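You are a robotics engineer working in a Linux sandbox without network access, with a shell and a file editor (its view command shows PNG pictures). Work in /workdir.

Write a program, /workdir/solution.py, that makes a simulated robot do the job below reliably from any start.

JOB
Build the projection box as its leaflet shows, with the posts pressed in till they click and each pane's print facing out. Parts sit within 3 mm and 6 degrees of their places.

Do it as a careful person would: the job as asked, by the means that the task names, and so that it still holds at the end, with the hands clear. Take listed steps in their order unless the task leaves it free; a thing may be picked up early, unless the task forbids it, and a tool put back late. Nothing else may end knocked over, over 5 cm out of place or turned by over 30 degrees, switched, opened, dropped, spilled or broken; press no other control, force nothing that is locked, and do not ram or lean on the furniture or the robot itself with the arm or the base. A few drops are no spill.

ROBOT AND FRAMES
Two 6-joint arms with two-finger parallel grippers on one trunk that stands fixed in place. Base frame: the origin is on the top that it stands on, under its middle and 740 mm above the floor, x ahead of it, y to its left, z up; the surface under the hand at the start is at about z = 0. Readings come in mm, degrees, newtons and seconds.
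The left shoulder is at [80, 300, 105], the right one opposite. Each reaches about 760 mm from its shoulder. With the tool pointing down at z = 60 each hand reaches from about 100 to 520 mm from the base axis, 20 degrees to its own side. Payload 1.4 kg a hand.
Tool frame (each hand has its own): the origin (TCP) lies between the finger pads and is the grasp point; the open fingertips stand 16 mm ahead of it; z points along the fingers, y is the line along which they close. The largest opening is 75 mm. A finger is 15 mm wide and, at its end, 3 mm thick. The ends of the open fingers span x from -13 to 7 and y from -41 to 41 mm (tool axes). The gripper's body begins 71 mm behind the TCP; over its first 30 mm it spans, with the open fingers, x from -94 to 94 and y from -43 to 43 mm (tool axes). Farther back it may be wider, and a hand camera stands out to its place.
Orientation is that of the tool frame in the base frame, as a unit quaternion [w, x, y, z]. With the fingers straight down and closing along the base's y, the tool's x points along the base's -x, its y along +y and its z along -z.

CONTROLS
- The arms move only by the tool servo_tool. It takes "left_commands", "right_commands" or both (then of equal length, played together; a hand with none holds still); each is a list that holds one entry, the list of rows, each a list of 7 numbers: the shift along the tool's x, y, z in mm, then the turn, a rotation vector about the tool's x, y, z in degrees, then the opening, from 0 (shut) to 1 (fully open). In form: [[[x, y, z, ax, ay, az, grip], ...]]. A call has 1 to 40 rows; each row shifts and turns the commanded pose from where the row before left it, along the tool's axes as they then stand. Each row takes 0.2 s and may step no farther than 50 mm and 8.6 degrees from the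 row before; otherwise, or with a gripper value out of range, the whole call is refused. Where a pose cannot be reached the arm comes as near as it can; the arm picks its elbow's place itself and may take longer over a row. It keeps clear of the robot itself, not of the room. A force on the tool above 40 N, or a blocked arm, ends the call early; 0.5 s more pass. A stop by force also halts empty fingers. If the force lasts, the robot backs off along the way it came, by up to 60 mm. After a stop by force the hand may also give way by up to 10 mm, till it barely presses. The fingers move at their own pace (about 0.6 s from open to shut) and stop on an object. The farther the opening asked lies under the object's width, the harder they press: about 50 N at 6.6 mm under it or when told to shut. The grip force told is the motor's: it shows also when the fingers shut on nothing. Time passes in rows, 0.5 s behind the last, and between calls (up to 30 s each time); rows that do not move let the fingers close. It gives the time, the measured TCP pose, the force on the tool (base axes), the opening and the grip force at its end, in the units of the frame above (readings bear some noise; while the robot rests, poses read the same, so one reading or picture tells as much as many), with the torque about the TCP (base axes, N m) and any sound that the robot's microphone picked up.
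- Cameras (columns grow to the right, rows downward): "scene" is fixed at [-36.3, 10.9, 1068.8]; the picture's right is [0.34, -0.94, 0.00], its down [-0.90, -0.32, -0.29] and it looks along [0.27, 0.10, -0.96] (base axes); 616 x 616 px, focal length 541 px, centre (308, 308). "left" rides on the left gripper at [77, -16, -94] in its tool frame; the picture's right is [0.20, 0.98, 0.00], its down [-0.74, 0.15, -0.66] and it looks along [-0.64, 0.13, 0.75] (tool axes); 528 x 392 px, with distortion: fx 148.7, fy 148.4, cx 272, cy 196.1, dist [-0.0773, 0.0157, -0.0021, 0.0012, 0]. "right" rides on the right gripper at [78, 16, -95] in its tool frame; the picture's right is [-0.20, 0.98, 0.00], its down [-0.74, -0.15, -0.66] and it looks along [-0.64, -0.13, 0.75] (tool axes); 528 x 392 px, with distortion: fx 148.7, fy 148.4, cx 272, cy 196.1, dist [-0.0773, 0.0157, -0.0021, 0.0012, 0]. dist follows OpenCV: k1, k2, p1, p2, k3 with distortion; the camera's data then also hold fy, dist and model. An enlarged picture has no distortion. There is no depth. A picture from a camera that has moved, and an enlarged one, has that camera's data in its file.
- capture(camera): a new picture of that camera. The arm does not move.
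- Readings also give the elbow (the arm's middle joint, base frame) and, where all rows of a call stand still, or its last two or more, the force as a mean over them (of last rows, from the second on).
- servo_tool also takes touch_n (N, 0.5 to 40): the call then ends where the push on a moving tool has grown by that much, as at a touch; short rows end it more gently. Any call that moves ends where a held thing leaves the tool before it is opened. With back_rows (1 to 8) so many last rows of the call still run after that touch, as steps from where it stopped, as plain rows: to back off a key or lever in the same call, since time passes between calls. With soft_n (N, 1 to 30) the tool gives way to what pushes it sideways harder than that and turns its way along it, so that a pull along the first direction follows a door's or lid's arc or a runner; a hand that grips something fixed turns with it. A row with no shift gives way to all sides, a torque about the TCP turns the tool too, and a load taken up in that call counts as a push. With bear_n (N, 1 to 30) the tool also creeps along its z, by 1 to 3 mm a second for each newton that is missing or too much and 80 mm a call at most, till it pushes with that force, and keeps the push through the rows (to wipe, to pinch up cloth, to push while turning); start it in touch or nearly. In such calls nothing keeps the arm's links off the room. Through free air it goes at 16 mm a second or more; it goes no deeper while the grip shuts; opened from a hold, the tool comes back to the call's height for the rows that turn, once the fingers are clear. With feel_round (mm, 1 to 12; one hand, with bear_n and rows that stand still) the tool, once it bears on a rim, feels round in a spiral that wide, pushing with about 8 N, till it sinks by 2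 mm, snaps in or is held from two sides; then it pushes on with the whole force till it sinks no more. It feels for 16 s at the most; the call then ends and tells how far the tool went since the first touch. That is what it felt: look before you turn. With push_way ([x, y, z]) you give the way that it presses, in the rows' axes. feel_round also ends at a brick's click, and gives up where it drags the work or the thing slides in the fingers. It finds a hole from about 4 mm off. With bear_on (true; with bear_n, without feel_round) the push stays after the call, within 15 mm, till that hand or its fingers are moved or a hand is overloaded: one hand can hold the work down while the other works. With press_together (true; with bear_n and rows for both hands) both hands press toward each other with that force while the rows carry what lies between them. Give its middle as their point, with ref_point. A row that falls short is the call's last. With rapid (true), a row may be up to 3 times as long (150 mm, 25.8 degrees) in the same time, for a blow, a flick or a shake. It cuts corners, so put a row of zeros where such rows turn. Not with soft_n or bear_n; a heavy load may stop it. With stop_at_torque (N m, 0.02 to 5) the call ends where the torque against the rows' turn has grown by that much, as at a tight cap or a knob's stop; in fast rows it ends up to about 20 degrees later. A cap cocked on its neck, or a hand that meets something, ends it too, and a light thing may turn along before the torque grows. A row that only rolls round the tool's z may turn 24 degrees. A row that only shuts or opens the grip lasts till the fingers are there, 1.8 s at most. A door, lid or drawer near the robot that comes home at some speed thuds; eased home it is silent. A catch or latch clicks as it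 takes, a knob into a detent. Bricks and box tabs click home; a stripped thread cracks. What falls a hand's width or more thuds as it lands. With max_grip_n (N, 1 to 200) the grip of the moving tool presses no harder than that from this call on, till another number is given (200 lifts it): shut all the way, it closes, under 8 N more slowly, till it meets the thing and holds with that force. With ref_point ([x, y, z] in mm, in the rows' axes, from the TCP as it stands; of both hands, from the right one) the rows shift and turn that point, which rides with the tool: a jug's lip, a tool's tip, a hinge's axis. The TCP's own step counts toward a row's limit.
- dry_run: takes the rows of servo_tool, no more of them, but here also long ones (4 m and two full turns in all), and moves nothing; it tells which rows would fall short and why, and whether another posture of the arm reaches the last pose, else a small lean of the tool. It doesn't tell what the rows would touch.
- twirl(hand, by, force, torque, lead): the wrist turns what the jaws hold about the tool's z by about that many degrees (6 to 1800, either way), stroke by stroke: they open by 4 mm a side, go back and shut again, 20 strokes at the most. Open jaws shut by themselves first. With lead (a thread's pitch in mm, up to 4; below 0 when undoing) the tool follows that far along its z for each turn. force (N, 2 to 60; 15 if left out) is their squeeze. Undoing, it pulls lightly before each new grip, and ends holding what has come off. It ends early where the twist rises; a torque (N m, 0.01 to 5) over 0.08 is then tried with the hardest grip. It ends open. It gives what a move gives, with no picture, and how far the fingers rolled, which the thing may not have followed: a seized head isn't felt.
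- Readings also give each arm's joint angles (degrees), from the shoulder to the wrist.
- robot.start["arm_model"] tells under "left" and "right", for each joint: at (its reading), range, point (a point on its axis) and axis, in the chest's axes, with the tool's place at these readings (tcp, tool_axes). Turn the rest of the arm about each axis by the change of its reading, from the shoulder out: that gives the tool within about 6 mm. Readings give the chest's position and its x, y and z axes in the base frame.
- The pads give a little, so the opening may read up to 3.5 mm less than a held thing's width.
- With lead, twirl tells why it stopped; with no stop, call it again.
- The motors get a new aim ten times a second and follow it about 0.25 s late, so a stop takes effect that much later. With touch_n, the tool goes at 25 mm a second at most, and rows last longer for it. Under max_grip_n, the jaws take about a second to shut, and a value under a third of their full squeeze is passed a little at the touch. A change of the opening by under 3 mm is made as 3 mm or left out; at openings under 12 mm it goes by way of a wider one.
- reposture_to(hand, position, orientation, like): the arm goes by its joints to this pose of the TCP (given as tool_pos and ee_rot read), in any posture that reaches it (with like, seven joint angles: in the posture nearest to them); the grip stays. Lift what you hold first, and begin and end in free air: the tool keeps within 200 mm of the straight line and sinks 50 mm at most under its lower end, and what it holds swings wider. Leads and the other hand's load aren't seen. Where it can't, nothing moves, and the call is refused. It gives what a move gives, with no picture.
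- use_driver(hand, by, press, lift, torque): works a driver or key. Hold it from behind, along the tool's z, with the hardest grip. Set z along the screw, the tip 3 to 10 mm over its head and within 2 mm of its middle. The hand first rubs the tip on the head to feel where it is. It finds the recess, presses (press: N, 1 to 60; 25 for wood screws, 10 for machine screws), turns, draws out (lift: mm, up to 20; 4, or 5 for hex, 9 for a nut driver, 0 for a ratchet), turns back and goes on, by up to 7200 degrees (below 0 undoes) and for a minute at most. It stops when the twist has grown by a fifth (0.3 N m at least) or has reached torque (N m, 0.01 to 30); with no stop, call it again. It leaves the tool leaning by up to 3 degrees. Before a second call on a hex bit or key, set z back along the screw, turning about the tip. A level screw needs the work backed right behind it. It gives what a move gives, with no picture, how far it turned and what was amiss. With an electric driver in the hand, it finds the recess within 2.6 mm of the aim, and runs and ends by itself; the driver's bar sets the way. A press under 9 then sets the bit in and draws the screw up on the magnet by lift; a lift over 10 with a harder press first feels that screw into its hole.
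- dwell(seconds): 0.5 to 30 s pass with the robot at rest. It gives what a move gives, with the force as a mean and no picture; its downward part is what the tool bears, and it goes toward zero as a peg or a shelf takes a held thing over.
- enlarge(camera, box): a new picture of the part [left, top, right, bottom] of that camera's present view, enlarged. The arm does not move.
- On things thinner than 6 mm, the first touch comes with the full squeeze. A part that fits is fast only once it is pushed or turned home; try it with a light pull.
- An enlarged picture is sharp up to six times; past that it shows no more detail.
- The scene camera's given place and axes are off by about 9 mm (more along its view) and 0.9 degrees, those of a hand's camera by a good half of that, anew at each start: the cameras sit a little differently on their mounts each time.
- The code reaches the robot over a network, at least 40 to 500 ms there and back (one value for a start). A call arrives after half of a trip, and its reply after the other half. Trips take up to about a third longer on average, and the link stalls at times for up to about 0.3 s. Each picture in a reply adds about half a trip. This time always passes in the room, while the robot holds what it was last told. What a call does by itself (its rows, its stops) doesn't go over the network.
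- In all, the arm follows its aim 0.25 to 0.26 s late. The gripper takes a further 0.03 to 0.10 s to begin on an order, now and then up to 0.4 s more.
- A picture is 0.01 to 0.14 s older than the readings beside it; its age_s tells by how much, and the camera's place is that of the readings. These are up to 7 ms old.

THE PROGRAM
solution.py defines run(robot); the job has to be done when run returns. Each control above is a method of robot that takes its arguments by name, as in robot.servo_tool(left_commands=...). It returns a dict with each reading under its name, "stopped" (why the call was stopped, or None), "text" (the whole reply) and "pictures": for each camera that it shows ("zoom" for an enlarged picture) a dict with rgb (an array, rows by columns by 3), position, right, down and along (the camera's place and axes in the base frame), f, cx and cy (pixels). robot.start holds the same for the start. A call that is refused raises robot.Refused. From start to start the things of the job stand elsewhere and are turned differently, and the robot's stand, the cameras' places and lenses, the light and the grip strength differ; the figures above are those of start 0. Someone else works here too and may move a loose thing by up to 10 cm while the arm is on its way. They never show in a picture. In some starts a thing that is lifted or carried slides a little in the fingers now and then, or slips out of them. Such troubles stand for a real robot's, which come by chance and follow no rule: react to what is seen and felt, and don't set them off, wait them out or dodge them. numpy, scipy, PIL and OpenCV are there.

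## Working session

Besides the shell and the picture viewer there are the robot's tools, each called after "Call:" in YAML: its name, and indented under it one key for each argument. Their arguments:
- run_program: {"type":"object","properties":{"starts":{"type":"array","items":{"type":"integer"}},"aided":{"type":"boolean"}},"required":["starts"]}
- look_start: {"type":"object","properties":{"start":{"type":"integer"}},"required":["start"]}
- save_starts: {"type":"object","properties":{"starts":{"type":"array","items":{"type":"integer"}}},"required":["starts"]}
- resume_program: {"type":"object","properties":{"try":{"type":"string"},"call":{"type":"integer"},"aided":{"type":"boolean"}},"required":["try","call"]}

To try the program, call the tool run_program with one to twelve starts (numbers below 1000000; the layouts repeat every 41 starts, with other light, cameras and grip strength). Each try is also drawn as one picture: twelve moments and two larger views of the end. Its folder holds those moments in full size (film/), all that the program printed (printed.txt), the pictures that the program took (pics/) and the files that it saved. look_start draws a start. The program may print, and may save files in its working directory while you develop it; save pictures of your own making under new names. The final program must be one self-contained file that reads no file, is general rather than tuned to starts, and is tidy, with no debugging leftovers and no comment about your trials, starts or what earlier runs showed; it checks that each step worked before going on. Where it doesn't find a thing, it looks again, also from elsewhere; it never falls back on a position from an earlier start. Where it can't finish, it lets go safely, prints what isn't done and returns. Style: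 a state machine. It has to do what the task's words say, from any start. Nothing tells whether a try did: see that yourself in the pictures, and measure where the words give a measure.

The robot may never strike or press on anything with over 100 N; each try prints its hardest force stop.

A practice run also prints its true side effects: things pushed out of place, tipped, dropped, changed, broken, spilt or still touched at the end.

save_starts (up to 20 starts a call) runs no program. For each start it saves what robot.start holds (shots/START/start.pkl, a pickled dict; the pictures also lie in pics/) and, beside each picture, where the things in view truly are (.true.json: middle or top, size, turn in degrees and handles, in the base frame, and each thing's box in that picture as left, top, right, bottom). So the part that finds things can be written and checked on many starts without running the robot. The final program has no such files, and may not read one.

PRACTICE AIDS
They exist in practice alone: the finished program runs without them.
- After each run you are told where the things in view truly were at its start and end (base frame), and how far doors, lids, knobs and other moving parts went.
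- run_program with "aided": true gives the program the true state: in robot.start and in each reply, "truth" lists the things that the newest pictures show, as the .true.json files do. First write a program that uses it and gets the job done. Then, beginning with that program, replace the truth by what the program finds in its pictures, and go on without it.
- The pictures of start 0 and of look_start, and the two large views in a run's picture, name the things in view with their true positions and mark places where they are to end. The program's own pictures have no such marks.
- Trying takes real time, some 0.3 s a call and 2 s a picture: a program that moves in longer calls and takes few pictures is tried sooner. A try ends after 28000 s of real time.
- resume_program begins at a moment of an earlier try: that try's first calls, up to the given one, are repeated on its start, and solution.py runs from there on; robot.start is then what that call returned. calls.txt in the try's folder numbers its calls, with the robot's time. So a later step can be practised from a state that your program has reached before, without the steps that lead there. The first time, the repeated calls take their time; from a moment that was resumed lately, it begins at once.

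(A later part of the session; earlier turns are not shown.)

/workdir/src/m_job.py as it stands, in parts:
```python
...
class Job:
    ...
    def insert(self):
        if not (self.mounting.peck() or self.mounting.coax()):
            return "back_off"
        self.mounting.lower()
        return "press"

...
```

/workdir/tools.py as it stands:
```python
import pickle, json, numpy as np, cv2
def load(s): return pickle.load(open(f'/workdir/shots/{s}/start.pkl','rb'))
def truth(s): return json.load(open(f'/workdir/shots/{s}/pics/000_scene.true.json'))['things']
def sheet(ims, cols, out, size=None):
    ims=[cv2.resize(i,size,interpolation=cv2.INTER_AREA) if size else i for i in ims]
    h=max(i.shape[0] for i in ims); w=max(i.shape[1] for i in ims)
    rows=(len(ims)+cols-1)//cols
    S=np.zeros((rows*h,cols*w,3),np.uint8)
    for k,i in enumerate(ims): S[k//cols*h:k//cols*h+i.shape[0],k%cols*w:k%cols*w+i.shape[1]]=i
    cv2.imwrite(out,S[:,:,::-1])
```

```bash
cd /workdir && cat src/j_mount.py src/m_job.py
```

```text
# ----------------------------------------------------------------------------- putting a part into its seat

HOVER, PECK = 6.0, 5.0
NUDGE_DOUBT = np.array([0.2, 0.25, 0.3, 0.14, 0.11, 0.13])


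class Mounting:
    """One arm brings its part into a seat, guided by its own camera and by the other arm's."""

    def __init__(self, cell, arm, seat, turn):
        self.cell, self.arm, self.seat, self.turn, self.thing = cell, arm, seat, turn, arm.load
        self.helper, self.views, self.blind = None, [], False
        self.misses, self.jams, self.aside = 0, 0, np.zeros(3)
        # How the part sits in the hand, with the errors of the arm's model at this place taken into it.
        self.hold, self.bias = arm.hold, np.eye(4)

    def place(self, q=None):
        """The part's pose in the base's frame, now or in other postures."""
        calibration, arm = self.cell.calibration, self.arm
        return inv(calibration.base()) @ calibration.tool(arm.side, arm.q if q is None else q, arm.push) @ self.hold

    def goal(self, height):
        """The tool's pose with the part at this height over its seat."""
        return self.cell.calibration.base() @ raised(self.seat.T, height) @ self.turn @ inv(self.hold)

    def gaps(self, Z):
        """How far the points that go in first are from their final places."""
        return apply(Z @ inv(self.turn), self.seat.entries) - apply(self.seat.T, self.seat.entries)

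    @property
    def heights(self):
        return self.gaps(self.place())[:, 2]

    def arrive(self):
        """Brings the part over its seat; tells whether it still sits in the fingers as it did."""
        cell, arm, before = self.cell, self.arm, self.arm.hold
        q = arm.readings(np.array([self.goal(self.seat.depth + RISE + more) for more in (24, 12, 0)]))
        cell.travel(arm, np.r_[q[(room(q) > 3) & (cell.space(arm, alone=True).clearance(q) > 8)], q[-1:]][0])
        pictures = cell.pictures_of(arm, self.thing, self.place(), self.seat, False)
        cell.in_hand(arm, pictures)
        self.hold = arm.hold
        try:
            self.hold = inv(arm.tool) @ self.find_base(arm, pictures) @ arm.tool @ arm.hold
        except Lost:
            self.blind = True
        return abs(twist(arm.hold @ inv(before))).max() < 5

    def find_base(self, arm, pictures):
        """Teaches the arm's model where the base shows; gives the error that is left of that model."""
        calibration, base = self.cell.calibration, self.cell.base_in(arm, pictures, 2.0)
        shift = twist(inv(calibration.base()) @ arm.camera @ base.X)
        if norm(shift[:2]) > 12 or abs(shift[5]) > 3:
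            calibration.new_place(arm.camera @ base.X)
        calibration.learn(arm.side, arm.q, arm.push, base)
        return calibration.base() @ inv(arm.camera @ base.X)

    def call_helper(self):
        """The other arm looks on from the side, each time from another place; if it finds none, it keeps out of the way."""
        cell, seat, helper = self.cell, self.seat, self.cell.other(self.arm)
        B = cell.calibration.base()
        entries = apply(B @ raised(seat.T, seat.depth), seat.entries)
        points = np.r_[entries + 3 * EZ, entries + 3 * EZ, apply(B @ raised(seat.T, seat.depth + HOVER), self.thing.shape.corners[::2])]
        own = unit((self.views[-1] if self.blind and self.views else entries.mean(0) - self.arm.camera[:3, 3]) * (1, 1, 0))
        face = (B @ seat.T)[:3, :3] @ self.thing.shape.face

        def dislike(rays):
            slope = np.arcsin(-rays[:, 2]) / DEG
            return (1.5 + 1.5 * self.blind) * (unit(rays * (1, 1, 0)) @ own) ** 2 + np.maximum(abs(slope - 33) - 10, 0) / 12 \
                + 6 * np.maximum(0.45 * norm(face) - abs(rays @ face), 0) + staleness(rays, self.views)

        postures = [self.arm.readings(self.goal(h)) for h in (0, seat.depth / 2)]
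        postures += [pressing(self.arm.side, postures[0], self.tip(), force) for force in seat.forces[1::2]]
        swept = np.nan_to_num(np.concatenate([cell.spheres(self.arm, q) for q in postures]))
        for _ in range(2):
            try:
                view = cell.viewpoint(helper, points, 200, dislike, [self.thing], swept)
            except Trouble:
                break
            self.views.append(unit(points.mean(0) - (cell.calibration.tool(helper.side, view) @ helper.mount)[:3, 3]))
            if cell.go(helper, view, None, EFFORTS):
                self.helper = helper
                break
        if self.helper is None and (self.blind or not cell.go(helper, cell.nook(helper, swept), None, EFFORTS)):
            raise Trouble("no place to look from")
        if self.blind:
            self.find_base(helper, cell.pictures_of(helper, self.thing, self.place(), seat, False))
            self.gauge(2.0)

    def measure(self, Z, cov):
        """The part's pose in the base's frame as the cameras see it, and its covariance; it is expected at Z."""
        results, eyes = [], [eye for eye in (self.arm, self.helper)[self.blind:] if eye]
        for eye in eyes:
            try:
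                results.append(self.cell.over_base(eye, self.thing, Z, cov, self.seat))
            except Lost:
                if eye is eyes[-1] and not results:
                    raise
        return fuse(*results[0], *results[1]) if len(results) == 2 else results[0]

    def gauge(self, looseness=1.0):
        cov = carry(IN_HAND * looseness ** 2 + spread(1.2, 0.3), inv(self.hold))
        Z, cov = self.measure(self.place() @ inv(self.bias), cov)
        self.hold = inv(self.arm.tool) @ self.cell.calibration.base() @ Z @ self.bias
        return Z, cov

    def look_again(self):
        """Takes the helper to another side. A camera is unsure of distance, so its new view is corrected by the one it leaves."""
        before, self.bias = self.gauge(2.0), np.eye(4)
        self.call_helper()
        after = self.gauge(2.0)
        self.bias = inv(after[0]) @ fuse(*before, *after)[0]

    def hover(self):
        """Goes to the place over the seat from which the shoulder alone brings the part down on it."""
        arm, depth = self.arm, self.seat.depth
        height = HOVER + (10 if self.heights.mean() > depth + HOVER + 10 else 4)
        q = arm.readings(self.goal(depth))
        q = q - np.eye(6)[1] * HOVER / sinking(arm.side, q, self.tip())[1]
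        arm.glide(raised(self.cell.calibration.tool(arm.side, q), height - HOVER), 3)
        arm.anchor()

    def landing(self, q):
        """Where the entry points would come down if the shoulder alone turned, how the part would be turned, and its height now."""
        Z = self.place(np.stack([q, q + np.eye(6)[1]], -2))
        gaps = self.gaps(Z)
        fall = gaps[..., 1, :, :] - gaps[..., 0, :, :]
        height = gaps[..., 0, :, 2].mean(-1) - self.seat.depth
        way = (height + 0.6) / -fall[..., 2].mean(-1)
        down = gaps[..., 0, :, :] + way[..., None, None] * fall - self.aside
        turns = rotvec((Z @ inv(self.seat.T @ self.turn)).reshape(-1, 4, 4)[:, :3, :3]).reshape(Z.shape[:-2] + (3,))
        return down[..., :2], turns[..., 0, :] + way[..., None] * (turns[..., 1, :] - turns[..., 0, :]), height

    def errors(self, q):
        down, turn, height = self.landing(q)
        return np.column_stack([down.reshape(len(q), -1) / len(self.seat.entries) ** 0.5,
                                (0.25 if norm(turn[0]) < 1.8 else 0.6) * turn, 0.15 * (height - HOVER)])

    def lined_up(self, tolerance):
        down, turn, height = self.landing(self.arm.q)
        return norm(down).max() < tolerance and norm(turn) < 1.6 + 1.5 * tolerance and 2 < height < HOVER + 4

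    def align(self, tolerance):
        """Nudges the joints that serve best until the part would come down within the tolerance."""
        arm = self.arm
        for n in range(14):
            if self.lined_up(tolerance + 0.04 * max(n - 5, 0)):
                return True
            errors = self.errors(arm.q + np.r_[np.zeros((1, 6)), 0.1 * np.eye(6)])
            E, options = (errors[1:] - errors[0]).T / 0.1, []
            for used in itertools.product((0, 1), repeat=6):
                A = E * used
                change = -np.linalg.solve(A.T @ A + 0.08 * np.eye(6), A.T @ errors[0])
                doubt = NUDGE_DOUBT * used + 0.15 * abs(change)
                options.append((norm(errors[0] + E @ change) ** 2 + 0.5 * ((E * doubt) ** 2).sum() + 0.08 * change @ change, change))
            change = min(options[1:], key=lambda option: option[0])[1]
            arm.nudge(np.where(abs(change) > 0.01, change / max(abs(change).max() / 1.5, 1), 0))
        return self.lined_up(tolerance + 0.4)

    def tip(self):
        return apply(self.hold @ inv(self.turn), self.seat.entries.mean(0))

    def entered(self):
        return self.arm.clicked or self.heights.mean() < self.seat.depth - 2.8

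    def swoop(self, height):
        """Takes the part to a height by the shoulder alone."""
        self.arm.lean((self.heights.mean() - height) / sinking(self.arm.side, self.arm.q, self.tip())[1])

    def peck(self):
        """Comes down on the seat; tells whether the part has found its way in."""
        self.swoop(self.seat.depth - PECK)
        return self.entered()

    def coax(self):
        self.arm.press(self.tip(), 3.0)
        return self.entered()

    def back_off(self):
        """Lifts the part off after a miss. Once misses repeat, the aim wanders round the measured place."""
        self.arm.relax()
        if self.entered():
            self.jams += 1
            self.hover()
        else:
            self.swoop(self.seat.depth + HOVER)
            self.arm.anchor()
        self.misses += 1
        self.aside = (self.misses > 1) * about(2, 137 * self.misses) @ EX

    def lower(self):
        self.arm.glide(self.goal(0.0), 4, relax=False)

    def press(self):
        """Pushes the part home; tells whether it got there."""
        for force in self.seat.forces:
            try:
                self.arm.press(self.tip(), force)
            except Trouble:
                break
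            if self.arm.clicked or (not self.seat.clicks and self.heights.mean() < 1.0):
                break
        self.arm.relax()
        return self.arm.clicked if self.seat.clicks else self.heights.mean() < 4.5

    def inspect(self):
        """Measures the part that has been let go; tells whether it sits in its seat."""
        goal = self.seat.T @ self.turn
        self.thing.cov = carry(spread(1.5, 1.5, 3, 2, 2, 2), pose(self.seat.entries.mean(0)))
        Z = self.measure(goal, self.thing.cov)[0]
        self.thing.T = self.cell.calibration.base() @ Z
        error = twist(inv(goal @ pose(self.thing.shape.middle)) @ Z @ pose(self.thing.shape.middle))
        # Pins and grooves leave no play: a part that is not in them stands high, leans, or is far off.
        return error[2] < 3.2 and norm(error[:2]) < 6 and norm(error[3:6 - self.thing.shape.round]) < 5


# ----------------------------------------------------------------------------- the job

def leaflet_steps():
    """The seats in the leaflet's order; those of one step may be filled in any order."""
    ends, corners = [(-59, 0, 0), (59, 0, 0)], POST_PLACE * np.array(CORNERS)
    return [[Seat("block", flat(0, 0, BASE_TOP, 0), 12, [(20, -12, 0), (20, 12, 0)])],
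            [Seat("boss", flat(-16, 0, BASE_TOP + 22, 0), 18, [(0, 0, -18)])],
            [Seat("post", flat(x, y, BASE_TOP, 0), 12, [(0, 0, -12)], (10, 17, 24, 31), True) for x, y in corners],
            [Seat("blue pane", flat(0, -POST_PLACE, BASE_TOP, 0), POST_HEIGHT, ends),
             Seat("green pane", flat(POST_PLACE, 0, BASE_TOP, 90), POST_HEIGHT, ends)],
            [Seat("top", flat(0, 0, BASE_TOP + POST_HEIGHT, 0), 12, [(x, y, 0) for x, y in corners])]]


class Job:
    """The state machine. Each state is a method that returns the next state's name."""

    SETBACKS, VISITS = 10, 150

    def __init__(self, robot):
        self.cell, self.steps = Cell(robot), leaflet_steps()
        self.seat = self.plan = self.mounting = self.trouble = self.attempt = None
        self.calibrated, self.setbacks, self.visits = False, 0, 0

    def step(self, state):
        """Runs a state. Trouble leads to recovery, and too much of it with one part to giving up."""
        self.visits += 1
        try:
            following = getattr(self, state)()
        except Exception as trouble:
            print("Setback in the state '%s': %s" % (state, trouble))
            self.trouble, following = trouble, "recover"
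            self.setbacks += 1
        if state in ("give_up", "finish"):
            return {"give_up": "finish", "finish": None}[state]
        return following if self.setbacks <= self.SETBACKS and self.visits <= self.VISITS else "give_up"

    @property
    def holder(self):
        return next((arm for arm in self.cell.arms if arm.load), None)

    def open_seats(self):
        return [[seat for seat in step if seat.thing is None] for step in self.steps]

    def parts_for(self, seat):
        return [thing for thing in self.cell.things if thing.name == seat.name and thing.seat is None]

    def hardness(self, seat, filled):
        """The cost of getting at a seat once some other seats are filled."""
        planner = Planner(self.cell, self.parts_for(seat)[0], 1.0)
        for other in set(filled) - {seat}:
            planner.boxes += self.parts_for(other)[0].shape.solid.at(self.cell.calibration.base() @ other.T)
        return min(planner.seat_costs(arm, seat, planner.shape.grasps)[0].min() for arm in self.cell.arms)

    def make_plan(self, things):
        for daring in (0.0, 1.0, 2.0):
            plan = None
            for thing in things:
                plan = Planner(self.cell, thing, daring).plan(self.seat, plan.cost if plan else np.inf) or plan
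            if plan:
                return plan
        raise Trouble("no way to bring the " + self.seat.name + " to its place")

    # ------------------------------------------------------------------------- getting to know the place

    def start(self):
        look_for(self.cell, self.cell.scene, self.cell.missing(), CERTAIN)
        for arm in self.cell.arms:
            arm.glide(moved(arm.tool, (0, 0, 80), (0, -30, 0)), 20)
            arm.swing(PARK[arm.side])
        look_for(self.cell, self.cell.scene, self.cell.missing())
        return "search"

    def search(self):
        cell = self.cell
        wanted = [thing for thing in cell.missing() if self.calibrated or thing is cell.base]
        search_for(cell, wanted)
        for thing in wanted:
            if thing.T is None and thing is not cell.leaflet:
                raise Trouble("the " + thing.name + " cannot be found")
        return "calibrate" if not self.calibrated else "carry" if self.holder else "choose"

    def calibrate(self):
        cell = self.cell
        for arm in cell.arms:
            sightings = calibrate(cell, arm)
            cell.park(arm)
            if sightings < 4:
                raise Lost(cell.base)
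        if not tie_scene(cell):
            cell.lose(cell.base)
            cell.calibration.forget()
            raise Lost(cell.base)
        self.calibrated = True
        return "search"

    # ------------------------------------------------------------------------- bringing a part

    def choose(self):
        """Of the seats that are next, those that are easy to get at with the others filled are left for later.
        If one kind of part keeps giving trouble, another kind of the same step goes first."""
        seats, due = next(filter(None, self.open_seats()), None), {}
        if seats is None:
            return "finish"
        while seats:
            easiest = min(seats, key=lambda seat: self.hardness(seat, seats))
            seats.remove(easiest)
            due[easiest.name] = easiest
        self.seat = list(due.values())[-1 - self.setbacks // 2 % len(due)]
        try:
            self.plan = self.make_plan(self.parts_for(self.seat))
        except Trouble:
            return "survey"
        return "locate"

    def survey(self):
        """A part that seems hard to get at may have been misjudged from afar."""
        cell, things = self.cell, self.parts_for(self.seat)
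        thing = things[self.setbacks % len(things)]
        arm = cell.arms[bool(thing.T[1, 3] < 0)]
        cell.park(cell.other(arm))
        locate(cell, arm, thing)
        self.plan = self.make_plan(things)
        return "locate"

    def locate(self):
        """Measures the part from a posture like the one that will take it."""
        cell, thing, (arm, k) = self.cell, self.plan.thing, self.plan.holds[0]
        cell.park(cell.other(arm))
        self.attempt = thing, arm, k
        locate(cell, arm, thing, stand_off(arm, thing.shape, thing.T, k))
        self.plan = self.make_plan([thing])
        return "pick"

    def pick(self):
        cell, thing, (arm, k) = self.cell, self.plan.thing, self.plan.holds[0]
        cell.park(cell.other(arm))
        self.attempt = thing, arm, k
        if abs(approach(cell, arm, thing, k, self.plan.spare)).max() > 14:
            self.plan = self.make_plan([thing])
            return "pick"
        grip(arm, thing, k)
        return "carry" if lift(cell, arm) else "locate"

    def carry(self):
        try:
            self.plan = self.make_plan([self.plan.thing])
        except Trouble:
            put_down(self.cell, self.holder)
            raise
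        return "pass_on" if self.plan.meetings else "present"

    def pass_on(self):
        self.attempt = self.plan.thing, *self.plan.holds[1]
        hand_over(self.cell, self.holder, self.plan.holds[1][1], self.plan.meetings[0])
        return "carry"

    # ------------------------------------------------------------------------- mounting it

    def present(self):
        self.attempt = self.plan.thing, *self.plan.holds[0]
        self.mounting = Mounting(self.cell, self.holder, self.seat, self.plan.turn)
        if not self.mounting.arrive():
            return "carry"
        self.mounting.call_helper()
        self.mounting.hover()
        return "align"

    def align(self):
        mounting = self.mounting
        for n in range(6):
            mounting.gauge(2.0 if mounting.misses and not n else 1.0)
            confirmed = mounting.lined_up(1.5) and (n > 0 or mounting.misses > 0)
            if not mounting.align(0.5 if confirmed else 0.8):
                mounting.hover()
            elif confirmed:
                return "insert"
        raise Trouble("the " + mounting.thing.name + " cannot be lined up")

    def insert(self):
        if not (self.mounting.peck() or self.mounting.coax()):
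            return "back_off"
        self.mounting.lower()
        return "press"

    def press(self):
        return "release" if self.mounting.press() else "back_off"

    def back_off(self):
        self.mounting.back_off()
        if self.mounting.misses > 4 or self.mounting.jams > 1:
            raise Trouble("the " + self.mounting.thing.name + " does not go in")
        if (self.mounting.misses + self.mounting.blind) % 2 == 0:
            self.mounting.look_again()
        return "align"

    def release(self):
        mounting, thing = self.mounting, self.mounting.thing
        thing.lift = self.seat.depth + RISE
        try:
            let_go(mounting.arm, thing.shape.rises[mounting.arm.grasp] * EZ)
        except Trouble:
            self.check_hands()
        if not (self.seat.clicks or mounting.inspect() or mounting.inspect()):
            raise Trouble("the " + thing.name + " does not sit in its place")
        thing.seat, self.seat.thing = self.seat.T @ mounting.turn, thing
        self.attempt, self.setbacks, self.visits = None, 0, 0
        return "choose"

    # ------------------------------------------------------------------------- trouble and the end

    def check_hands(self):
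        """Finds out what the hands still hold, and takes them out of tight places."""
        cell = self.cell
        reply = cell.robot.dwell(seconds=1.5)
        for arm in cell.arms:
            arm.read(reply)
            if arm.load and arm.width < SHUT:
                cell.lose(arm.load)
            elif not arm.load and arm.opening == 0:
                arm.fingers(min(arm.width + RELEASE, OPENING))
        for arm in sorted(cell.arms, key=lambda a: a.load is not None):
            with contextlib.suppress(Trouble):
                withdraw(cell, arm)

    def recover(self):
        cell, trouble = self.cell, self.trouble
        if self.holder and self.holder.clicked and self.seat.clicks:
            return "release"
        if self.attempt:
            self.attempt[0].shun(*self.attempt[1:])
            self.attempt = None
        self.check_hands()
        if self.holder:
            cell.in_hand(self.holder)
        if isinstance(trouble, Lost) and not any(arm.load is trouble.thing for arm in cell.arms):
            cell.lose(trouble.thing)
        return "search"

    def give_up(self):
        self.check_hands()
        if self.holder:
            put_down(self.cell, self.holder)

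    def finish(self):
        undone = [seat.name for step in self.open_seats() for seat in step]
        print("Not mounted: " + ", ".join(undone) + "." if undone else "The projection box is built.")
        for arm in self.cell.arms:
            self.cell.park(arm)


def run(robot):
    job, state = Job(robot), "start"
    while state:
        state = job.step(state)
```

```bash
cd /workdir && cat src/g_cell.py src/i_hands.py
```

```text
# ----------------------------------------------------------------------------- what stands where

PARK = {1: np.array([-25.0, -35, 95, 60, 90, 0]), -1: np.array([-3.0, -35, 95, 60, 90, 0])}
NOOKS = np.array([(out, 0, up, 0, 0, 0) for up in (0, -50) for out in (0, -25, -50)], float)
IN_HAND, SLID = spread(3, 0.8, 3, 0.8, 3, 0.8), spread(10, 1, 10, 1, 14, 1)
EFFORTS = (25, 700), (17, 1200), (11, 2000)
VIEW, FRAME = unit(np.array([0, -0.55, 1])), (1.9, 1.4)


class Lost(Trouble):
    """A thing is not where it was thought to be."""

    def __init__(self, thing):
        super().__init__("the " + thing.name + " is not where it was")
        self.thing = thing


class Thing:
    """A part. Loose, it lies at T with covariance cov, or is missing; mounted, it has a seat in the base's frame."""

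    def __init__(self, name, shape):
        self.name, self.shape = name, shape
        self.T = self.cov = self.seat = self.first_seen = self.last_seen = None
        self.handled, self.rack = False, Boxes()
        self.lift, self.grudges = LIFT, {side: np.zeros(len(shape.grasps)) for side in SIDES.values()}

    def shun(self, arm, k):
        """Makes a grasp that gave trouble, and those like it, dearer."""
        apart = twist(inv(self.shape.grasps[k]) @ self.shape.grasps)
        self.grudges[arm.side] += 2.5 * np.exp(-(norm(apart[:, :3]) / 25) ** 2 - (norm(apart[:, 3:]) / 25) ** 2)


class Seat:
    """A place on the base: the part's pose there, how deep it sinks in, the points that go in first, and the push it needs."""

    def __init__(self, name, T, depth, entries, forces=(6, 12), clicks=False):
        self.name, self.T, self.depth, self.entries = name, T, depth, np.array(entries, float)
        self.forces, self.clicks, self.thing = forces, clicks, None


class Cell:
    """The arms and the things round them."""

    def __init__(self, robot):
        self.robot, start = robot, robot.start
        self.calibration = Calibration({side: inv(read_pose(start, name)) @ camera_pose(start["pictures"][name])
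                                        for name, side in SIDES.items()})
        self.arms = [Arm(robot, name, self.calibration) for name in SIDES]
        self.scene = Eye(robot, "scene")
        # How far a degree's error in the fixed camera's mounting shifts things over the worktop.
        sight = self.scene.camera[:3, 3] - (330, 150, 0)
        self.slack = DEG * sight @ sight / max(sight[2], 1)
        self.base, self.leaflet, post = Thing("base", base_shape()), Thing("leaflet", leaflet_shape()), post_shape()
        self.things = [self.leaflet, self.base, Thing("block", block_shape()), Thing("boss", boss_shape()), Thing("top", top_shape()),
                       Thing("blue pane", front_shape()), Thing("green pane", side_shape()),
                       *(Thing("post", post) for _ in CORNERS)]
        self.base.seat = np.eye(4)
        self.stand = Boxes.spanning((-60, -55, 0), (55, 55, 800))
        for y in (-300, 300):
            self.stand += Boxes.spanning((10, y - 110, 0), (110, y + 110, 22), (10, y - 50, 0), (110, y + 50, 70))

    def other(self, arm):
        return self.arms[arm is self.arms[0]]

    def place_of(self, thing):
        for arm in self.arms:
            if arm.load is thing:
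                return arm.tool @ arm.hold
        if thing.seat is None:
            return thing.T
        return None if self.base.T is None else self.calibration.base() @ thing.seat

    def trusts(self, eye, thing):
        """A fixed camera that is far off or low places things badly; for the base a rough place will do."""
        return eye is not self.scene or self.slack < (70 if thing is self.base else 35)

    def missing(self):
        return [thing for thing in self.things if self.place_of(thing) is None and (thing.seat is None or thing is self.base)]

    def lose(self, thing):
        if self.place_of(thing) is not None:
            thing.last_seen = self.place_of(thing)
        thing.T = None
        for arm in self.arms:
            arm.load = None if arm.load is thing else arm.load

    def standing(self, skip):
        held = [arm.load for arm in self.arms]
        places = [(thing, self.place_of(thing)) for thing in self.things if thing not in held and thing not in skip]
        return [(thing, T) for thing, T in places if T is not None]

    def twins(self, things):
        """The places of the other loose parts of the same kinds."""
        names = {thing.name for thing in things}
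        return np.reshape([T[:3, 3] for twin, T in self.standing(things) if twin.seat is None and twin.name in names], (-1, 3))

    def fence(self):
        """The arms keep to the area that the kit was laid out in, and above all that has not been found."""
        ys = [thing.first_seen[1, 3] for thing in self.things if thing.first_seen is not None] + [-220, 430]
        rear = 460 if self.leaflet.T is None else self.leaflet.T[0, 3]
        boxes = Boxes.spanning((rear + 180, -1200, 0), (1200, 1200, 900), (-500, -1200, 0), (1200, min(ys) - 180, 900),
                               (-500, max(ys) + 220, 0), (1200, 1200, 900))
        for thing in self.missing():
            begun = thing is self.base and len(self.calibration.places)
            height = 135 if begun else apply(thing.shape.rests[0][0], thing.shape.corners)[:, 2].max()
            boxes += Boxes.spanning((rear if thing is self.leaflet else 130, -1200, -500), (1200, 1200, height + 8))
        return boxes

    def boxes(self, skip=()):
        return sum((thing.shape.solid.at(T) for thing, T in self.standing(skip)), self.stand + self.fence())

    def racks(self):
        """The racks that parts have been taken from; they are low enough to be in the way of fingertips only."""
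        return sum((thing.rack for thing in self.things), Boxes())

    def carried(self, arm):
        return np.zeros((0, 4)) if arm.load is None else placed(arm.load.shape.spheres, arm.hold)

    def spheres(self, arm, q=None, width=None, loaded=True):
        """An arm's spheres in a posture; its links are counted thicker, so that the other arm keeps off them."""
        q = arm.q if q is None else q
        hand = np.r_[hand_spheres(arm.side, arm.width if width is None else width), self.carried(arm)[:None if loaded else 0]]
        return np.concatenate([link_spheres(arm.side, q) + THICKER, placed(hand, self.calibration.tool(arm.side, q))], -2)

    def space(self, arm, width=None, alone=False):
        other = np.zeros((0, 4)) if alone else self.spheres(self.other(arm))
        return Space(arm.side, self.calibration, self.boxes(), other, max(arm.width, width or 0), self.carried(arm), 18.0)

    def parts_of(self, thing):
        return [part for part in self.things if part.seat is not None] if thing is self.base else [thing]

    def model_of(self, thing):
        """A thing's edges; those of the base come with all that is mounted on it."""
        if thing is not self.base:
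            return thing.shape.model
        model = Model()
        for part in self.parts_of(thing):
            model.join(part.shape.model, part.seat)
        return model

    def body(self, eye, scale=0.8):
        """The robot as boxes, without the camera that looks."""
        return sum((cubes(self.spheres(arm, loaded=False)[:-2 if arm is eye else None], scale) for arm in self.arms), self.stand)

    def screens(self, eye, skip):
        """All that can hide something from a camera, in that camera's frame."""
        shown = [thing for thing in self.things if thing not in skip and self.place_of(thing) is not None]
        return sum((thing.shape.model.screen(self.place_of(thing)) for thing in shown), self.body(eye)).at(inv(eye.camera))

    # ------------------------------------------------------------------------- moving about

    def go(self, arm, q, opening=None, efforts=((25, 500),)):
        """Takes an arm to a posture, clear of everything; tells whether there was a way."""
        space = self.space(arm, opening)
        for margin, tries in efforts if space.clearance(q) > 0 else ():
            path = Router(space, arm.q, q, margin).route(tries)
            if path is not None:
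                arm.opening = arm.opening if opening is None else opening
                arm.swing(path, (0.8 if arm.load else 1.0) * min(margin / 22, 1))
                return True
        return False

    def travel(self, arm, q, opening=None, other_stays=False):
        """Takes an arm to a posture; the other arm makes room if it has to and may."""
        if room(q) < 0.5:
            raise Trouble("a pose is out of reach")
        other, goal = self.other(arm), self.spheres(arm, q)
        if (other_stays or gap_between(goal, self.spheres(other)) > 25) and self.go(arm, q, opening):
            return
        if not other_stays:
            self.park(other, goal)
        if not self.go(arm, q, opening, EFFORTS):
            raise Trouble("no free way for the " + arm.name + " arm")

    def nook(self, arm, avoid=None):
        """The first of an arm's parking postures that keeps well clear of some spheres, or else the best one."""
        if avoid is None:
            return PARK[arm.side]
        q = PARK[arm.side] + NOOKS
        gaps = np.minimum(gap_between(self.spheres(arm, q), avoid), 2.5 * self.space(arm, alone=True).clearance(q))
        return q[np.minimum(gaps, 70).argmax()]

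    def park(self, arm, avoid=None):
        """Takes an arm out of the way; if the other one bars its way, that goes first."""
        other, goal = self.other(arm), self.nook(arm, avoid)
        if abs(arm.q - goal).max() > 4 and not self.go(arm, goal, None, EFFORTS[:2]):
            self.go(other, self.nook(other, self.spheres(arm, goal)), None, EFFORTS)
            self.go(arm, goal, None, EFFORTS)

    def postures(self, arm, middle, distance, count=30000):
        """Random postures from which the camera looks down on a point from about that distance, and the camera's poses."""
        slope = np.arcsin(RANDOM.uniform(0.15, 1, count)) / DEG
        toward = about(2, RANDOM.uniform(0, 360, count)) @ about(1, 90 + slope)
        R = toward @ about(2, RANDOM.uniform(0, 360, count)) @ rot(RANDOM.normal(size=(count, 3)) * 8) @ rot(np.cross(VIEW, EZ) / DEG)
        eyes = middle - toward[..., 2] * distance * np.exp(RANDOM.normal(size=(count, 1)) * 0.25)
        q = inverse(arm.side, pose(eyes, R) @ inv(arm.mount)) - self.calibration.values[arm.side][:6]
        q = q[(room(q) > 6) & (q[:, 0] > -100) & (q[:, 0] < 125)]
        return q, self.calibration.tool(arm.side, q) @ arm.mount

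    def viewpoint(self, arm, points, distance, dislike=lambda rays: 0.0, skip=(), avoid=np.zeros((0, 4)), near=None):
        """A free posture from which the camera has these points in plain view; where room is short, one that is farther off."""
        middle, space = points.mean(0), self.space(arm)
        space.other = np.r_[space.other, avoid]
        for farther, margin in ((1.0, 26), (1.3, 22), (1.6, 16)):
            q, C = self.postures(arm, middle, distance * farther)
            seen = apply(inv(C), middle[None])[:, 0]
            costs = dislike(unit(middle - C[:, :3, 3])) + abs(np.log(norm(seen) / distance)) * 2.5
            costs += np.maximum(np.arccos(unit(seen) @ VIEW) / DEG - 14, 0) / 12
            costs += norm((q - arm.q) * Router.WEIGHTS) / 1200 if near is None else norm((q - near) * Router.WEIGHTS) / 350
            order = np.zeros(0, int)
            for some in np.array_split(np.argsort(costs), len(q) // 400 + 1):
                if len(order) < 250 and len(some):
                    costs[some] += tightness(space.clearance(q[some]), margin, 14)
                    order = np.r_[order, some[np.isfinite(costs[some])]]
            if len(order) > 8:
                break
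        if not len(order):
            raise Trouble("no place to look from")
        order = order[np.argsort(costs[order])[:60]]
        screens = sum((thing.shape.model.screen(T) for thing, T in self.standing(skip)),
                      self.stand + cubes(self.spheres(self.other(arm), loaded=False)))
        hand = np.r_[hand_spheres(arm.side, arm.width)[:-2], self.carried(arm) + (0, 0, 0, 8)]
        for k in order:
            own = cubes(placed(hand, C[k] @ inv(arm.mount)))
            seen = apply(inv(C[k]), points)
            hidden = (screens + own).hit(C[k, :3, 3], points, 0.0, 0.97) | (abs(seen[:, :2]) > seen[:, 2:] * FRAME).any(1)
            costs[k] += 4 * hidden.mean() + screens.hit(C[k, :3, 3], points, 1.03, 3.0).mean()
        return q[order[costs[order].argmin()]]

    # ------------------------------------------------------------------------- measuring

    def sight(self, arm, thing, T, cov):
        """Measures a thing that is expected at T with that covariance, and notes its place."""
        shape, X, screens, loose = thing.shape, inv(arm.camera) @ T, self.screens(arm, [thing]), self.other(arm).load is not thing
        two_ways = loose and shape.may_be_reversed(T)
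        corners = np.r_[shape.corners, apply(shape.reversal, shape.corners)] if two_ways else shape.corners
        screens += shape.rack(T, arm.camera) if loose else Boxes()
        picture = arm.shoot(apply(X, corners), 10 + 2 * cov[:3, :3].trace() ** 0.5 * arm.lens["f"] / norm(X[:3, 3]))
        found = fit(shape.model, [picture], [X], cov, screens, tries=2500)
        if two_ways:
            other = fit(shape.model, [picture], [found.X @ shape.reversal], carry(cov, inv(shape.reversal)) / 4, screens)
            found = other if other.evidence > 1.05 * found.evidence else found
        if found.share < 0.5 or found.count < 25:
            raise Lost(thing)
        thing.T, thing.cov = shape.levelled(arm.camera @ found.X) if loose else arm.camera @ found.X, found.error()
        return found

    def read_print(self, arm, thing):
        """Turns a pane's pose round if its lettering is on the other face. Tells whether the place for it was in plain view."""
        X, lettering = inv(arm.camera) @ thing.T, thing.shape.lettering
        front = -unit(inv(X)[:3, 3] - lettering[0, 0])[1]
        points = apply(X, lettering.reshape(-1, 3) * (1, np.sign(front), 1))
        if abs(front) < 0.3 or self.screens(arm, [thing]).hit(np.zeros(3), points, 0.0, 0.98).any():
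            return False
        picture = arm.shoot(points, 8)
        red = picture.read(picture.project(points).reshape(len(lettering), -1, 2), 0.7)[..., 0]
        if (abs(red[:, 3:] - red[:, :-3]).mean() > 0.13) != (front > 0):
            thing.T, thing.cov = thing.T @ flat(0, 0, 0, 180), carry(thing.cov, flat(0, 0, 0, 180))
        return True

    def doubt(self, arm, thing):
        """How unsure a thing's place is, seen from an arm's present posture."""
        shaken = carry(arm.doubt(), inv(self.place_of(thing)) @ arm.camera)
        return thing.cov + shaken + carry(spread(2.5, 1.0), pose(thing.shape.middle))

    def in_hand(self, arm, pictures=None):
        """Measures how the held part sits in the fingers, in which it may have slid; gives the covariance."""
        thing, X = arm.load, inv(arm.mount) @ arm.hold
        cov, screens = carry(IN_HAND, inv(arm.hold)), self.screens(arm, [thing])
        pictures = pictures or [arm.shoot(apply(X, thing.shape.corners), 12)]
        found = fit(thing.shape.model, pictures, [X], cov, screens, tries=2500)
        if found.share < 0.7 and in_view(thing.shape.model, pictures[0], X, screens) > 0.4:
            slid = fit(thing.shape.model, [arm.shoot(apply(X, thing.shape.corners), 30)], [X], carry(SLID, inv(arm.hold)), screens, 8, 5000)
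            found = slid if slid.score > found.score + 0.08 else found
        if found.score < 0.5:
            return cov
        arm.hold = arm.mount @ found.X
        return found.error()

    def base_in(self, arm, pictures, looseness=1.0):
        """The fit of the base, with all that is mounted on it, in an arm's pictures."""
        X = inv(arm.camera) @ self.calibration.base()
        cov = carry(arm.doubt(), inv(X)) + spread(2, 2, 0.3, 0.1, 0.1, 0.8) * looseness ** 2
        found = fit(self.model_of(self.base), pictures, [X], cov, self.screens(arm, self.parts_of(self.base)), tries=2000)
        if found.share < 0.55 or found.count < 100:
            raise Lost(self.base)
        return found

    def pictures_of(self, arm, thing, Z, seat, close):
        """The base and a part at Z in one picture; if close, a second one of where the two meet."""
        X = inv(arm.camera) @ self.calibration.base()
        pictures = [arm.shoot(apply(X, np.r_[self.base.shape.corners, apply(Z, thing.shape.corners)]), 8)]
        if close:
            entries = apply(raised(seat.T, seat.depth), seat.entries)
            pictures.append(arm.shoot(apply(X, (entries[:, None] + 24 * np.r_[np.eye(3), -np.eye(3)]).reshape(-1, 3)), 0))
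        return pictures

    def over_base(self, arm, thing, Z, cov, seat, close=True):
        """Measures a part that is expected at Z in the base's frame."""
        pictures = self.pictures_of(arm, thing, Z, seat, close)
        base = self.base_in(arm, pictures)
        X = base.X @ Z
        found = fit(thing.shape.model, pictures, [X], cov, self.screens(arm, [thing]), tries=2500)
        if found.share < 0.5 or found.count < 25:
            raise Lost(thing)
        return inv(base.X) @ found.X, found.error() + carry(3 * base.cov, inv(Z))


# ----------------------------------------------------------------------------- taking and passing parts

def calibrate(cell, arm, count=6):
    """Looks at the base from the postures about which the arm's model is least sure."""
    calibration, done = cell.calibration, 0
    for _ in range(2 * count):
        middle = apply(calibration.base(), BASE_TOP * EZ)
        q, C = cell.postures(arm, middle, 280, 12000)
        eye = C[:, :3, 3] - middle
        q = q[(eye[:, 2] > 0.55 * norm(eye)) & (norm(eye) > 190) & (norm(eye) < 400)][:200]
        gaps = cell.space(arm).clearance(q)
        q = q[gaps > max(min(45 if done else 70, gaps.max(initial=0) - 8), 28)][:16]
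        if not len(q):
            continue
        gains = [np.linalg.slogdet(calibration.doubt(arm.side, v))[1] * (done > 0) - norm((v - arm.q) * Router.WEIGHTS) / 500 for v in q]
        try:
            cell.travel(arm, q[np.argmax(gains)])
            X = inv(arm.camera) @ calibration.base()
            found = cell.base_in(arm, [arm.shoot(apply(X, cell.base.shape.corners), 10 if done else 28)], 1.0 if done else 4.0)
        except Trouble:
            continue
        if found.share > 0.65:
            calibration.learn(arm.side, arm.q, arm.push, found)
            done += 1
        if done == count:
            break
    return done


def stand_off(arm, shape, T, k):
    return arm.readings(T @ shape.grasps[k] @ backed(shape.ways[k] + STAND_OFF))


def examine(cell, arm, thing):
    """Measures a loose part from where a hand is and gives the score; a doubtful fit is set against all other ways to rest."""
    try:
        score = cell.sight(arm, thing, thing.T, cell.doubt(arm, thing)).score
    except Lost:
        score = 0.0
    found = spot(cell, arm, arm.shoot(), thing) if score < CERTAIN else None
    if found and found.score > score + 0.06:
        score, thing.T, thing.cov = found.score, arm.camera @ found.X, found.error()
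    if score and thing.shape.lettering is not None and not cell.read_print(arm, thing):
        score /= 2
    return score


def locate(cell, arm, thing, near=None):
    """Measures a loose part, if need be from several sides, and never against the background of its twins."""
    def dislike(rays):
        return 6 * np.maximum(0.45 * norm(face) - abs(rays @ face), 0) + 6 * np.maximum(abs(rays[:, 2] + 0.77) - 0.08, 0) \
            + crowding(rays, cell.twins([thing]) - thing.T[:3, 3]) + staleness(rays, views)

    shape, views, results = thing.shape, [], []
    for enough in (CERTAIN - 0.02, SURE, 0.0):
        face, points = thing.T[:3, :3] @ shape.face, apply(thing.T, shape.corners + 0.2 * (shape.middle - shape.corners))
        cell.travel(arm, cell.viewpoint(arm, points, 230, dislike, [thing], near=near))
        views.append(unit(points.mean(0) - arm.camera[:3, 3]))
        results.append((examine(cell, arm, thing), thing.T, thing.cov))
        score, thing.T, thing.cov = max(results, key=lambda result: result[0])
        if not score:
            raise Lost(thing)
        if score > enough:
            return
        thing.cov = shape.leeway(thing.T)


def approach(cell, arm, thing, k, spare=APPROACH):
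    """Brings the open fingers up to a part and measures it from there; tells how far off it was."""
    shape, T, passed = thing.shape, cell.place_of(thing), cell.other(arm).load is thing
    cell.travel(arm, stand_off(arm, shape, T, k), min(shape.widths[k] + spare, OPENING), passed)
    cell.sight(arm, thing, T, cell.doubt(arm, thing) if passed else thing.cov + carry(spread(3.0, 1.0), pose(shape.middle)))
    return twist(inv(T @ shape.grasps[k]) @ thing.T @ shape.grasps[k])


def grip(arm, thing, k, passed=False):
    """Slides the fingers round a part that has just been measured, and shuts them. Held askew, a part would jam in its rack."""
    shape, opening = thing.shape, arm.opening
    goal = thing.T @ shape.grasps[k]
    arm.glide(goal @ backed(shape.ways[k]), 6, relax=False)
    arm.glide(goal @ backed(shape.ways[k] - 14), 5, relax=False)
    arm.settle(goal @ backed(shape.ways[k] - 14), 2.5)
    arm.glide(goal, 5, relax=False)
    arm.settle(goal)
    if shape.racked(thing.T) and not thing.handled:
        thing.rack = shape.socket.at(thing.T)
    G, thing.handled = inv(thing.T) @ arm.tool, True
    if shape.bearings[k]:
        arm.glide(goal @ backed(-4), 2, relax=False)
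        arm.press(16 * EZ, shape.bearings[k])
        arm.opening = 0.0
        arm.drive([arm.aim] * 4)
        G[:3, 3] += (shape.grasps[k, :3, 3] - G[:3, 3]) @ G[:3, 2] * G[:3, 2]
    arm.fingers(0.0)
    if not max(shape.widths[k] - 4.5, SHUT) < arm.width < shape.widths[k] + (0.3 if shape.racked(thing.T) and not passed else 3):
        arm.fingers(opening)
        arm.glide(arm.tool @ backed(shape.ways[k]))
        raise Trouble("the fingers did not get the " + thing.name)
    # The pads square the part; only what lies in their plane stays as it was before they shut.
    slip = twist(inv(shape.grasps[k]) @ G) * (1, 0, 1, 0, 1, 0)
    arm.load, arm.grasp, arm.hold, arm.clicked = thing, k, inv(shape.grasps[k] @ step(slip)), False


def lift(cell, arm):
    """Lifts the part that has been gripped. If it slides toward the fingertips, it is set back; tells whether it is still held."""
    thing, taken, hold, width = arm.load, arm.tool, arm.hold, arm.width
    arm.glide(raised(taken, thing.lift), 5)
    cell.in_hand(arm)
    slide = twist(arm.hold @ inv(hold)) * (1, 0, 1, 0, 1, 0)
    if norm(slide[:3]) < 7 and abs(slide[4]) < 15 and arm.width > width - 1.5:
        return True
    goal = taken @ inv(step(slide))
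    for aside in (0, 1.5, -1.5):
        arm.glide(goal @ pose(aside * EY - 2 * goal[2, :3]), 3)
        if arm.tool[2, 3] < goal[2, 3] + 4:
            let_go(arm, -thing.shape.ways[arm.grasp] * arm.tool[:3, 2])
            return False
        arm.glide(raised(goal, thing.lift), 5)
    cell.in_hand(arm)
    return True


def let_go(arm, shift):
    """Opens the fingers and takes them off the part by a shift."""
    thing, k = arm.load, arm.grasp
    thing.T, arm.load = arm.tool @ arm.hold, None
    arm.fingers(min(thing.shape.widths[k] + RELEASE, OPENING))
    arm.glide(moved(arm.tool, shift), 5)


def hand_over(cell, giver, k, T):
    """The other hand takes the part, which is held out to it at T, by grasp k."""
    thing, taker = giver.load, cell.other(giver)
    cell.travel(giver, giver.readings(T @ inv(giver.hold)))
    thing.cov = cell.in_hand(giver) + spread(2, 1)
    approach(cell, taker, thing, k)
    grip(taker, thing, k, True)
    let_go(giver, -50 * giver.tool[:3, 2])
    cell.in_hand(taker)


def withdraw(cell, arm):
    """Takes a hand that is close to something straight out: an empty one back along its fingers, a loaded one upward."""
    space = cell.space(arm)
    if space.clearance(arm.q) > 8:
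        return
    ways = np.arange(10, 141, 10.0)[:, None]
    back = -arm.tool[:3, 2]
    directions = [EZ, unit(2 * EZ + back), back] if arm.load else [back, unit(EZ + back), EZ]
    options = []
    for n, direction in enumerate(directions):
        q = arm.readings(moved(arm.tool, ways * direction))
        gaps = np.where(np.minimum.accumulate(room(q)) > 1, space.clearance(q), -999)
        worth = np.minimum(gaps, 15) + 2 * np.minimum.accumulate(gaps) - 0.02 * ways[:, 0] - 4 * n
        options.append((worth.max(), ways[worth.argmax()] * direction))
    worth, shift = max(options, key=lambda option: option[0])
    if worth > -500:
        arm.glide(moved(arm.tool, shift), 5)


def put_down(cell, arm):
    """Lays the held part on a free spot of the worktop, as low as it can lie."""
    thing, rests = arm.load, np.concatenate(arm.load.shape.rests[:arm.load.shape.usual])
    T = moved(rests[RANDOM.integers(len(rests), size=3000)], RANDOM.uniform((220, -350, 0), (450, 350, 0), (3000, 3)))
    q = arm.readings(np.stack([T, raised(T, LIFT)], 1) @ inv(arm.hold))
    T, q = T[room(q).min(1) > 5], q[room(q).min(1) > 5]
    space = cell.space(arm, OPENING, alone=True)
    space.floor, space.boxes = -15.0, space.boxes + cell.racks()
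    costs = tightness(space.clearance(q).min(1), 6, 8) + apply(T, thing.shape.middle[None])[:, 0, 2] / 15 + abs(T[:, 1, 3]) / 300
    if not np.isfinite(costs).any():
        raise Trouble("no place to put the " + thing.name + " down")
    cell.travel(arm, q[costs.argmin(), 1])
    arm.glide(raised(T[costs.argmin()], -4) @ inv(arm.hold), 3)
    let_go(arm, -thing.shape.ways[arm.grasp] * arm.tool[:3, 2])
    thing.cov, thing.lift = carry(spread(6, 6), pose(thing.shape.middle)), LIFT
```

```bash
cd /workdir && ls runs/057_start1034/pics | grep png | tail -110 | tr '\n' ' '; echo; sed -n '590,690p' runs/057_start1034/calls.txt | cut -c1-60 | awk '{printf "%s:%s:%s ", $1,$2,substr($4,1,3)} END {print ""}' | fold -w 220; cat tmp/fs.py; cat tmp/cfg.json; cat dev.py | head -30
```

```text
560_zoom.png 561_zoom.png 562_zoom.png 567_zoom.png 568_zoom.png 572_zoom.png 579_zoom.png 583_zoom.png 586_zoom.png 594_zoom.png 598_zoom.png 602_zoom.png 613_zoom.png 619_zoom.png 622_zoom.png 629_zoom.png 633_zoom.png 636_zoom.png 644_zoom.png 647_zoom.png 650_zoom.png 657_zoom.png 662_zoom.png 668_zoom.png 669_zoom.png 672_zoom.png 673_zoom.png 694_zoom.png 695_zoom.png 713_zoom.png 714_zoom.png 717_zoom.png 718_zoom.png 729_zoom.png 732_zoom.png 738_zoom.png 739_zoom.png 742_zoom.png 743_zoom.png 754_zoom.png 755_zoom.png 773_zoom.png 774_zoom.png 778_zoom.png 779_zoom.png 781_zoom.png 782_zoom.png 785_zoom.png 786_zoom.png 796_zoom.png 797_zoom.png 800_zoom.png 801_zoom.png 802_zoom.png 803_zoom.png 820_zoom.png 821_zoom.png 839_zoom.png 840_zoom.png 843_zoom.png 844_zoom.png 845_scene.png 846_zoom.png 847_left.png 848_right.png 854_right.png 855_zoom.png 860_zoom.png 861_zoom.png 866_zoom.png 867_zoom.png 871_zoom.png 872_zoom.png 875_zoom.png 876_zoom.png 881_zoom.png 882_zoom.png 883_zoom.png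 884_zoom.png 887_zoom.png 888_zoom.png 893_zoom.png 894_zoom.png 899_zoom.png 900_zoom.png 903_zoom.png 904_zoom.png 907_zoom.png 908_zoom.png 912_zoom.png 921_zoom.png 922_zoom.png 925_zoom.png 926_zoom.png 929_zoom.png 937_zoom.png 938_zoom.png 943_zoom.png 944_zoom.png 947_zoom.png 959_zoom.png 960_zoom.png 963_zoom.png 964_zoom.png 968_zoom.png 979_zoom.png 980_zoom.png 986_zoom.png 987_zoom.png 990_zoom.png 
590:1358.6:enl 591:1361.7:ser 592:1362.5:rep 593:1362.6:enl 594:1364.8:ser 595:1366.4:ser 596:1368.8:ser 597:1370.2:ser 598:1371.8:ser 599:1375.0:ser 600:1375.1:enl 601:1383.0:ser 602:1383.9:rep 603:1390.3:ser 604:1391.1
:rep 605:1391.2:enl 606:1402.3:ser 607:1403.1:rep 608:1405.8:ser 609:1406.6:rep 610:1406.7:enl 611:1406.8:enl 612:1416.9:ser 613:1418.4:ser 614:1418.5:enl 615:1418.6:enl 616:1431.4:ser 617:1432.8:ser 618:1434.2:ser 619:1
435.7:ser 620:1437.1:ser 621:1438.5:ser 622:1439.9:ser 623:1441.3:ser 624:1442.7:ser 625:1444.1:ser 626:1445.6:ser 627:1447.2:ser 628:1448.8:ser 629:1454.6:ser 630:1456.2:ser 631:1457.8:ser 632:1459.4:ser 633:1460.5:ser 
634:1464.1:ser 635:1464.9:rep 636:1465.0:enl 637:1465.2:enl 638:1478.1:ser 639:1479.5:ser 640:1481.0:ser 641:1482.4:ser 642:1483.8:ser 643:1485.2:ser 644:1486.6:ser 645:1488.2:ser 646:1489.6:ser 647:1491.0:ser 648:1492.5
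:ser 649:1493.9:ser 650:1495.3:ser 651:1496.7:ser 652:1500.9:ser 653:1501.8:rep 654:1501.8:enl 655:1502.0:enl 656:1511.9:ser 657:1513.3:ser 658:1513.4:enl 659:1513.5:enl 660:1524.4:ser 661:1530.2:ser 662:1531.8:ser 663:1
533.5:ser 664:1534.9:ser 665:1535.9:ser 666:1543.9:ser 667:1544.7:rep 668:1546.8:dwe 669:1549.1:ser 670:1549.2:enl 671:1553.9:ser 672:1554.8:rep 673:1554.9:enl 674:1561.8:ser 675:1562.6:rep 676:1565.4:ser 677:1566.2:rep 
678:1566.3:enl 679:1566.5:enl 680:1579.8:ser 681:1581.2:ser 682:1581.3:enl 683:1581.4:enl 684:1592.7:ser 685:1594.1:ser 686:1595.7:ser 687:1601.6:ser 688:1603.2:ser 689:1604.8:ser 690:1606.4:ser 
import sys,cv2,glob,numpy as np
sys.path.insert(0,'/workdir')
from tools import sheet
r,s=sys.argv[1].split('_'); d='/workdir/runs/%03d_start%s'%(int(r),s); ims=[]
for k in sys.argv[2:]:
    im=cv2.imread(d+'/fits/%03d.jpg'%int(k.rstrip('ab')))[:,:,::-1]
    parts=[im[:,i:i+792] for i in range(0,im.shape[1],792)]
    ims+=parts[:1] if k.endswith('a') else parts[-1:] if k.endswith('b') else parts
sheet(ims,2 if len(ims)<=4 else 3,'/workdir/tmp/v.png',(720,535) if len(ims)<=4 else (528,392))
{"dump": 1, "setbacks": 8, "stop": {"release": 2}, "patch": "for t in cell.things:\n    new={'blue pane':front_shape,'green pane':side_shape,'top':top_shape}.get(t.name)\n    if new:\n        t.shape=new()\n        if len(t.grudges[1])!=len(t.shape.grasps): t.grudges={s:np.zeros(len(t.shape.grasps)) for s in (1,-1)}\n    elif not hasattr(t.shape,'usual'): t.shape.usual=None\n", "resume": {"308": "051_start308/ck/400_search.pkl", "313": "051_start313/ck/412_search.pkl", "314": "051_start314/ck/426_search.pkl", "310": "051_start310/ck/353_search.pkl"}}import glob, pickle, json, time, sys, os
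for _f in sorted(glob.glob('/workdir/src/*.py')): exec(compile(open(_f).read(),_f,'exec'))
from tools import sheet, load, truth
np.set_printoptions(precision=2,suppress=True,linewidth=170)
def campose(p):
    u,_,v=np.linalg.svd(np.array([p['right'],p['down'],p['along']],float).T); return pose(p['position'],u@v)
def overlay(pic,items,scale=2,blockers=None):
    im=cv2.resize(pic.rgb,None,fx=scale,fy=scale,interpolation=cv2.INTER_CUBIC)
    for model,X in items:
        e=Edges(model.visible(inv(X)[:3,3],blockers and blockers.at(inv(X))),pic,X,4.0)
        if not len(e.P): continue
        pl,st=e.peaks(2.5); ok=((abs(pl)<1.3)&(st>.3)).any(1)
        for u,o in zip(e.uv,ok):
            cv2.circle(im,tuple(int(v*16) for v in (u+.5)*scale-.5),int(9*scale),(0,255,0) if o else (255,0,255),-1,cv2.LINE_AA,4)
    return im
```

```bash
cd /workdir && cat > tmp/ps.py <<'EOF'
import sys,cv2,glob,numpy as np
sys.path.insert(0,'/workdir')
from tools import sheet
r,s=sys.argv[1].split('_'); d='/workdir/runs/%03d_start%s'%(int(r),s); ims=[]
for k in sys.argv[2:]:
    im=cv2.imread(glob.glob(d+'/pics/%03d_*.png'%int(k))[0])[:,:,::-1].copy(); im=cv2.resize(im,(528,392),interpolation=cv2.INTER_AREA)
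    cv2.putText(im,k,(4,18),0,.6,(255,0,255),2); ims.append(im)
sheet(ims,3,'/workdir/tmp/v.png',(528,392))
EOF
python3 tmp/ps.py 57_1034 657 662 668 672 673 694 695 713 717 729 738 742
```

```text
(no output)
```

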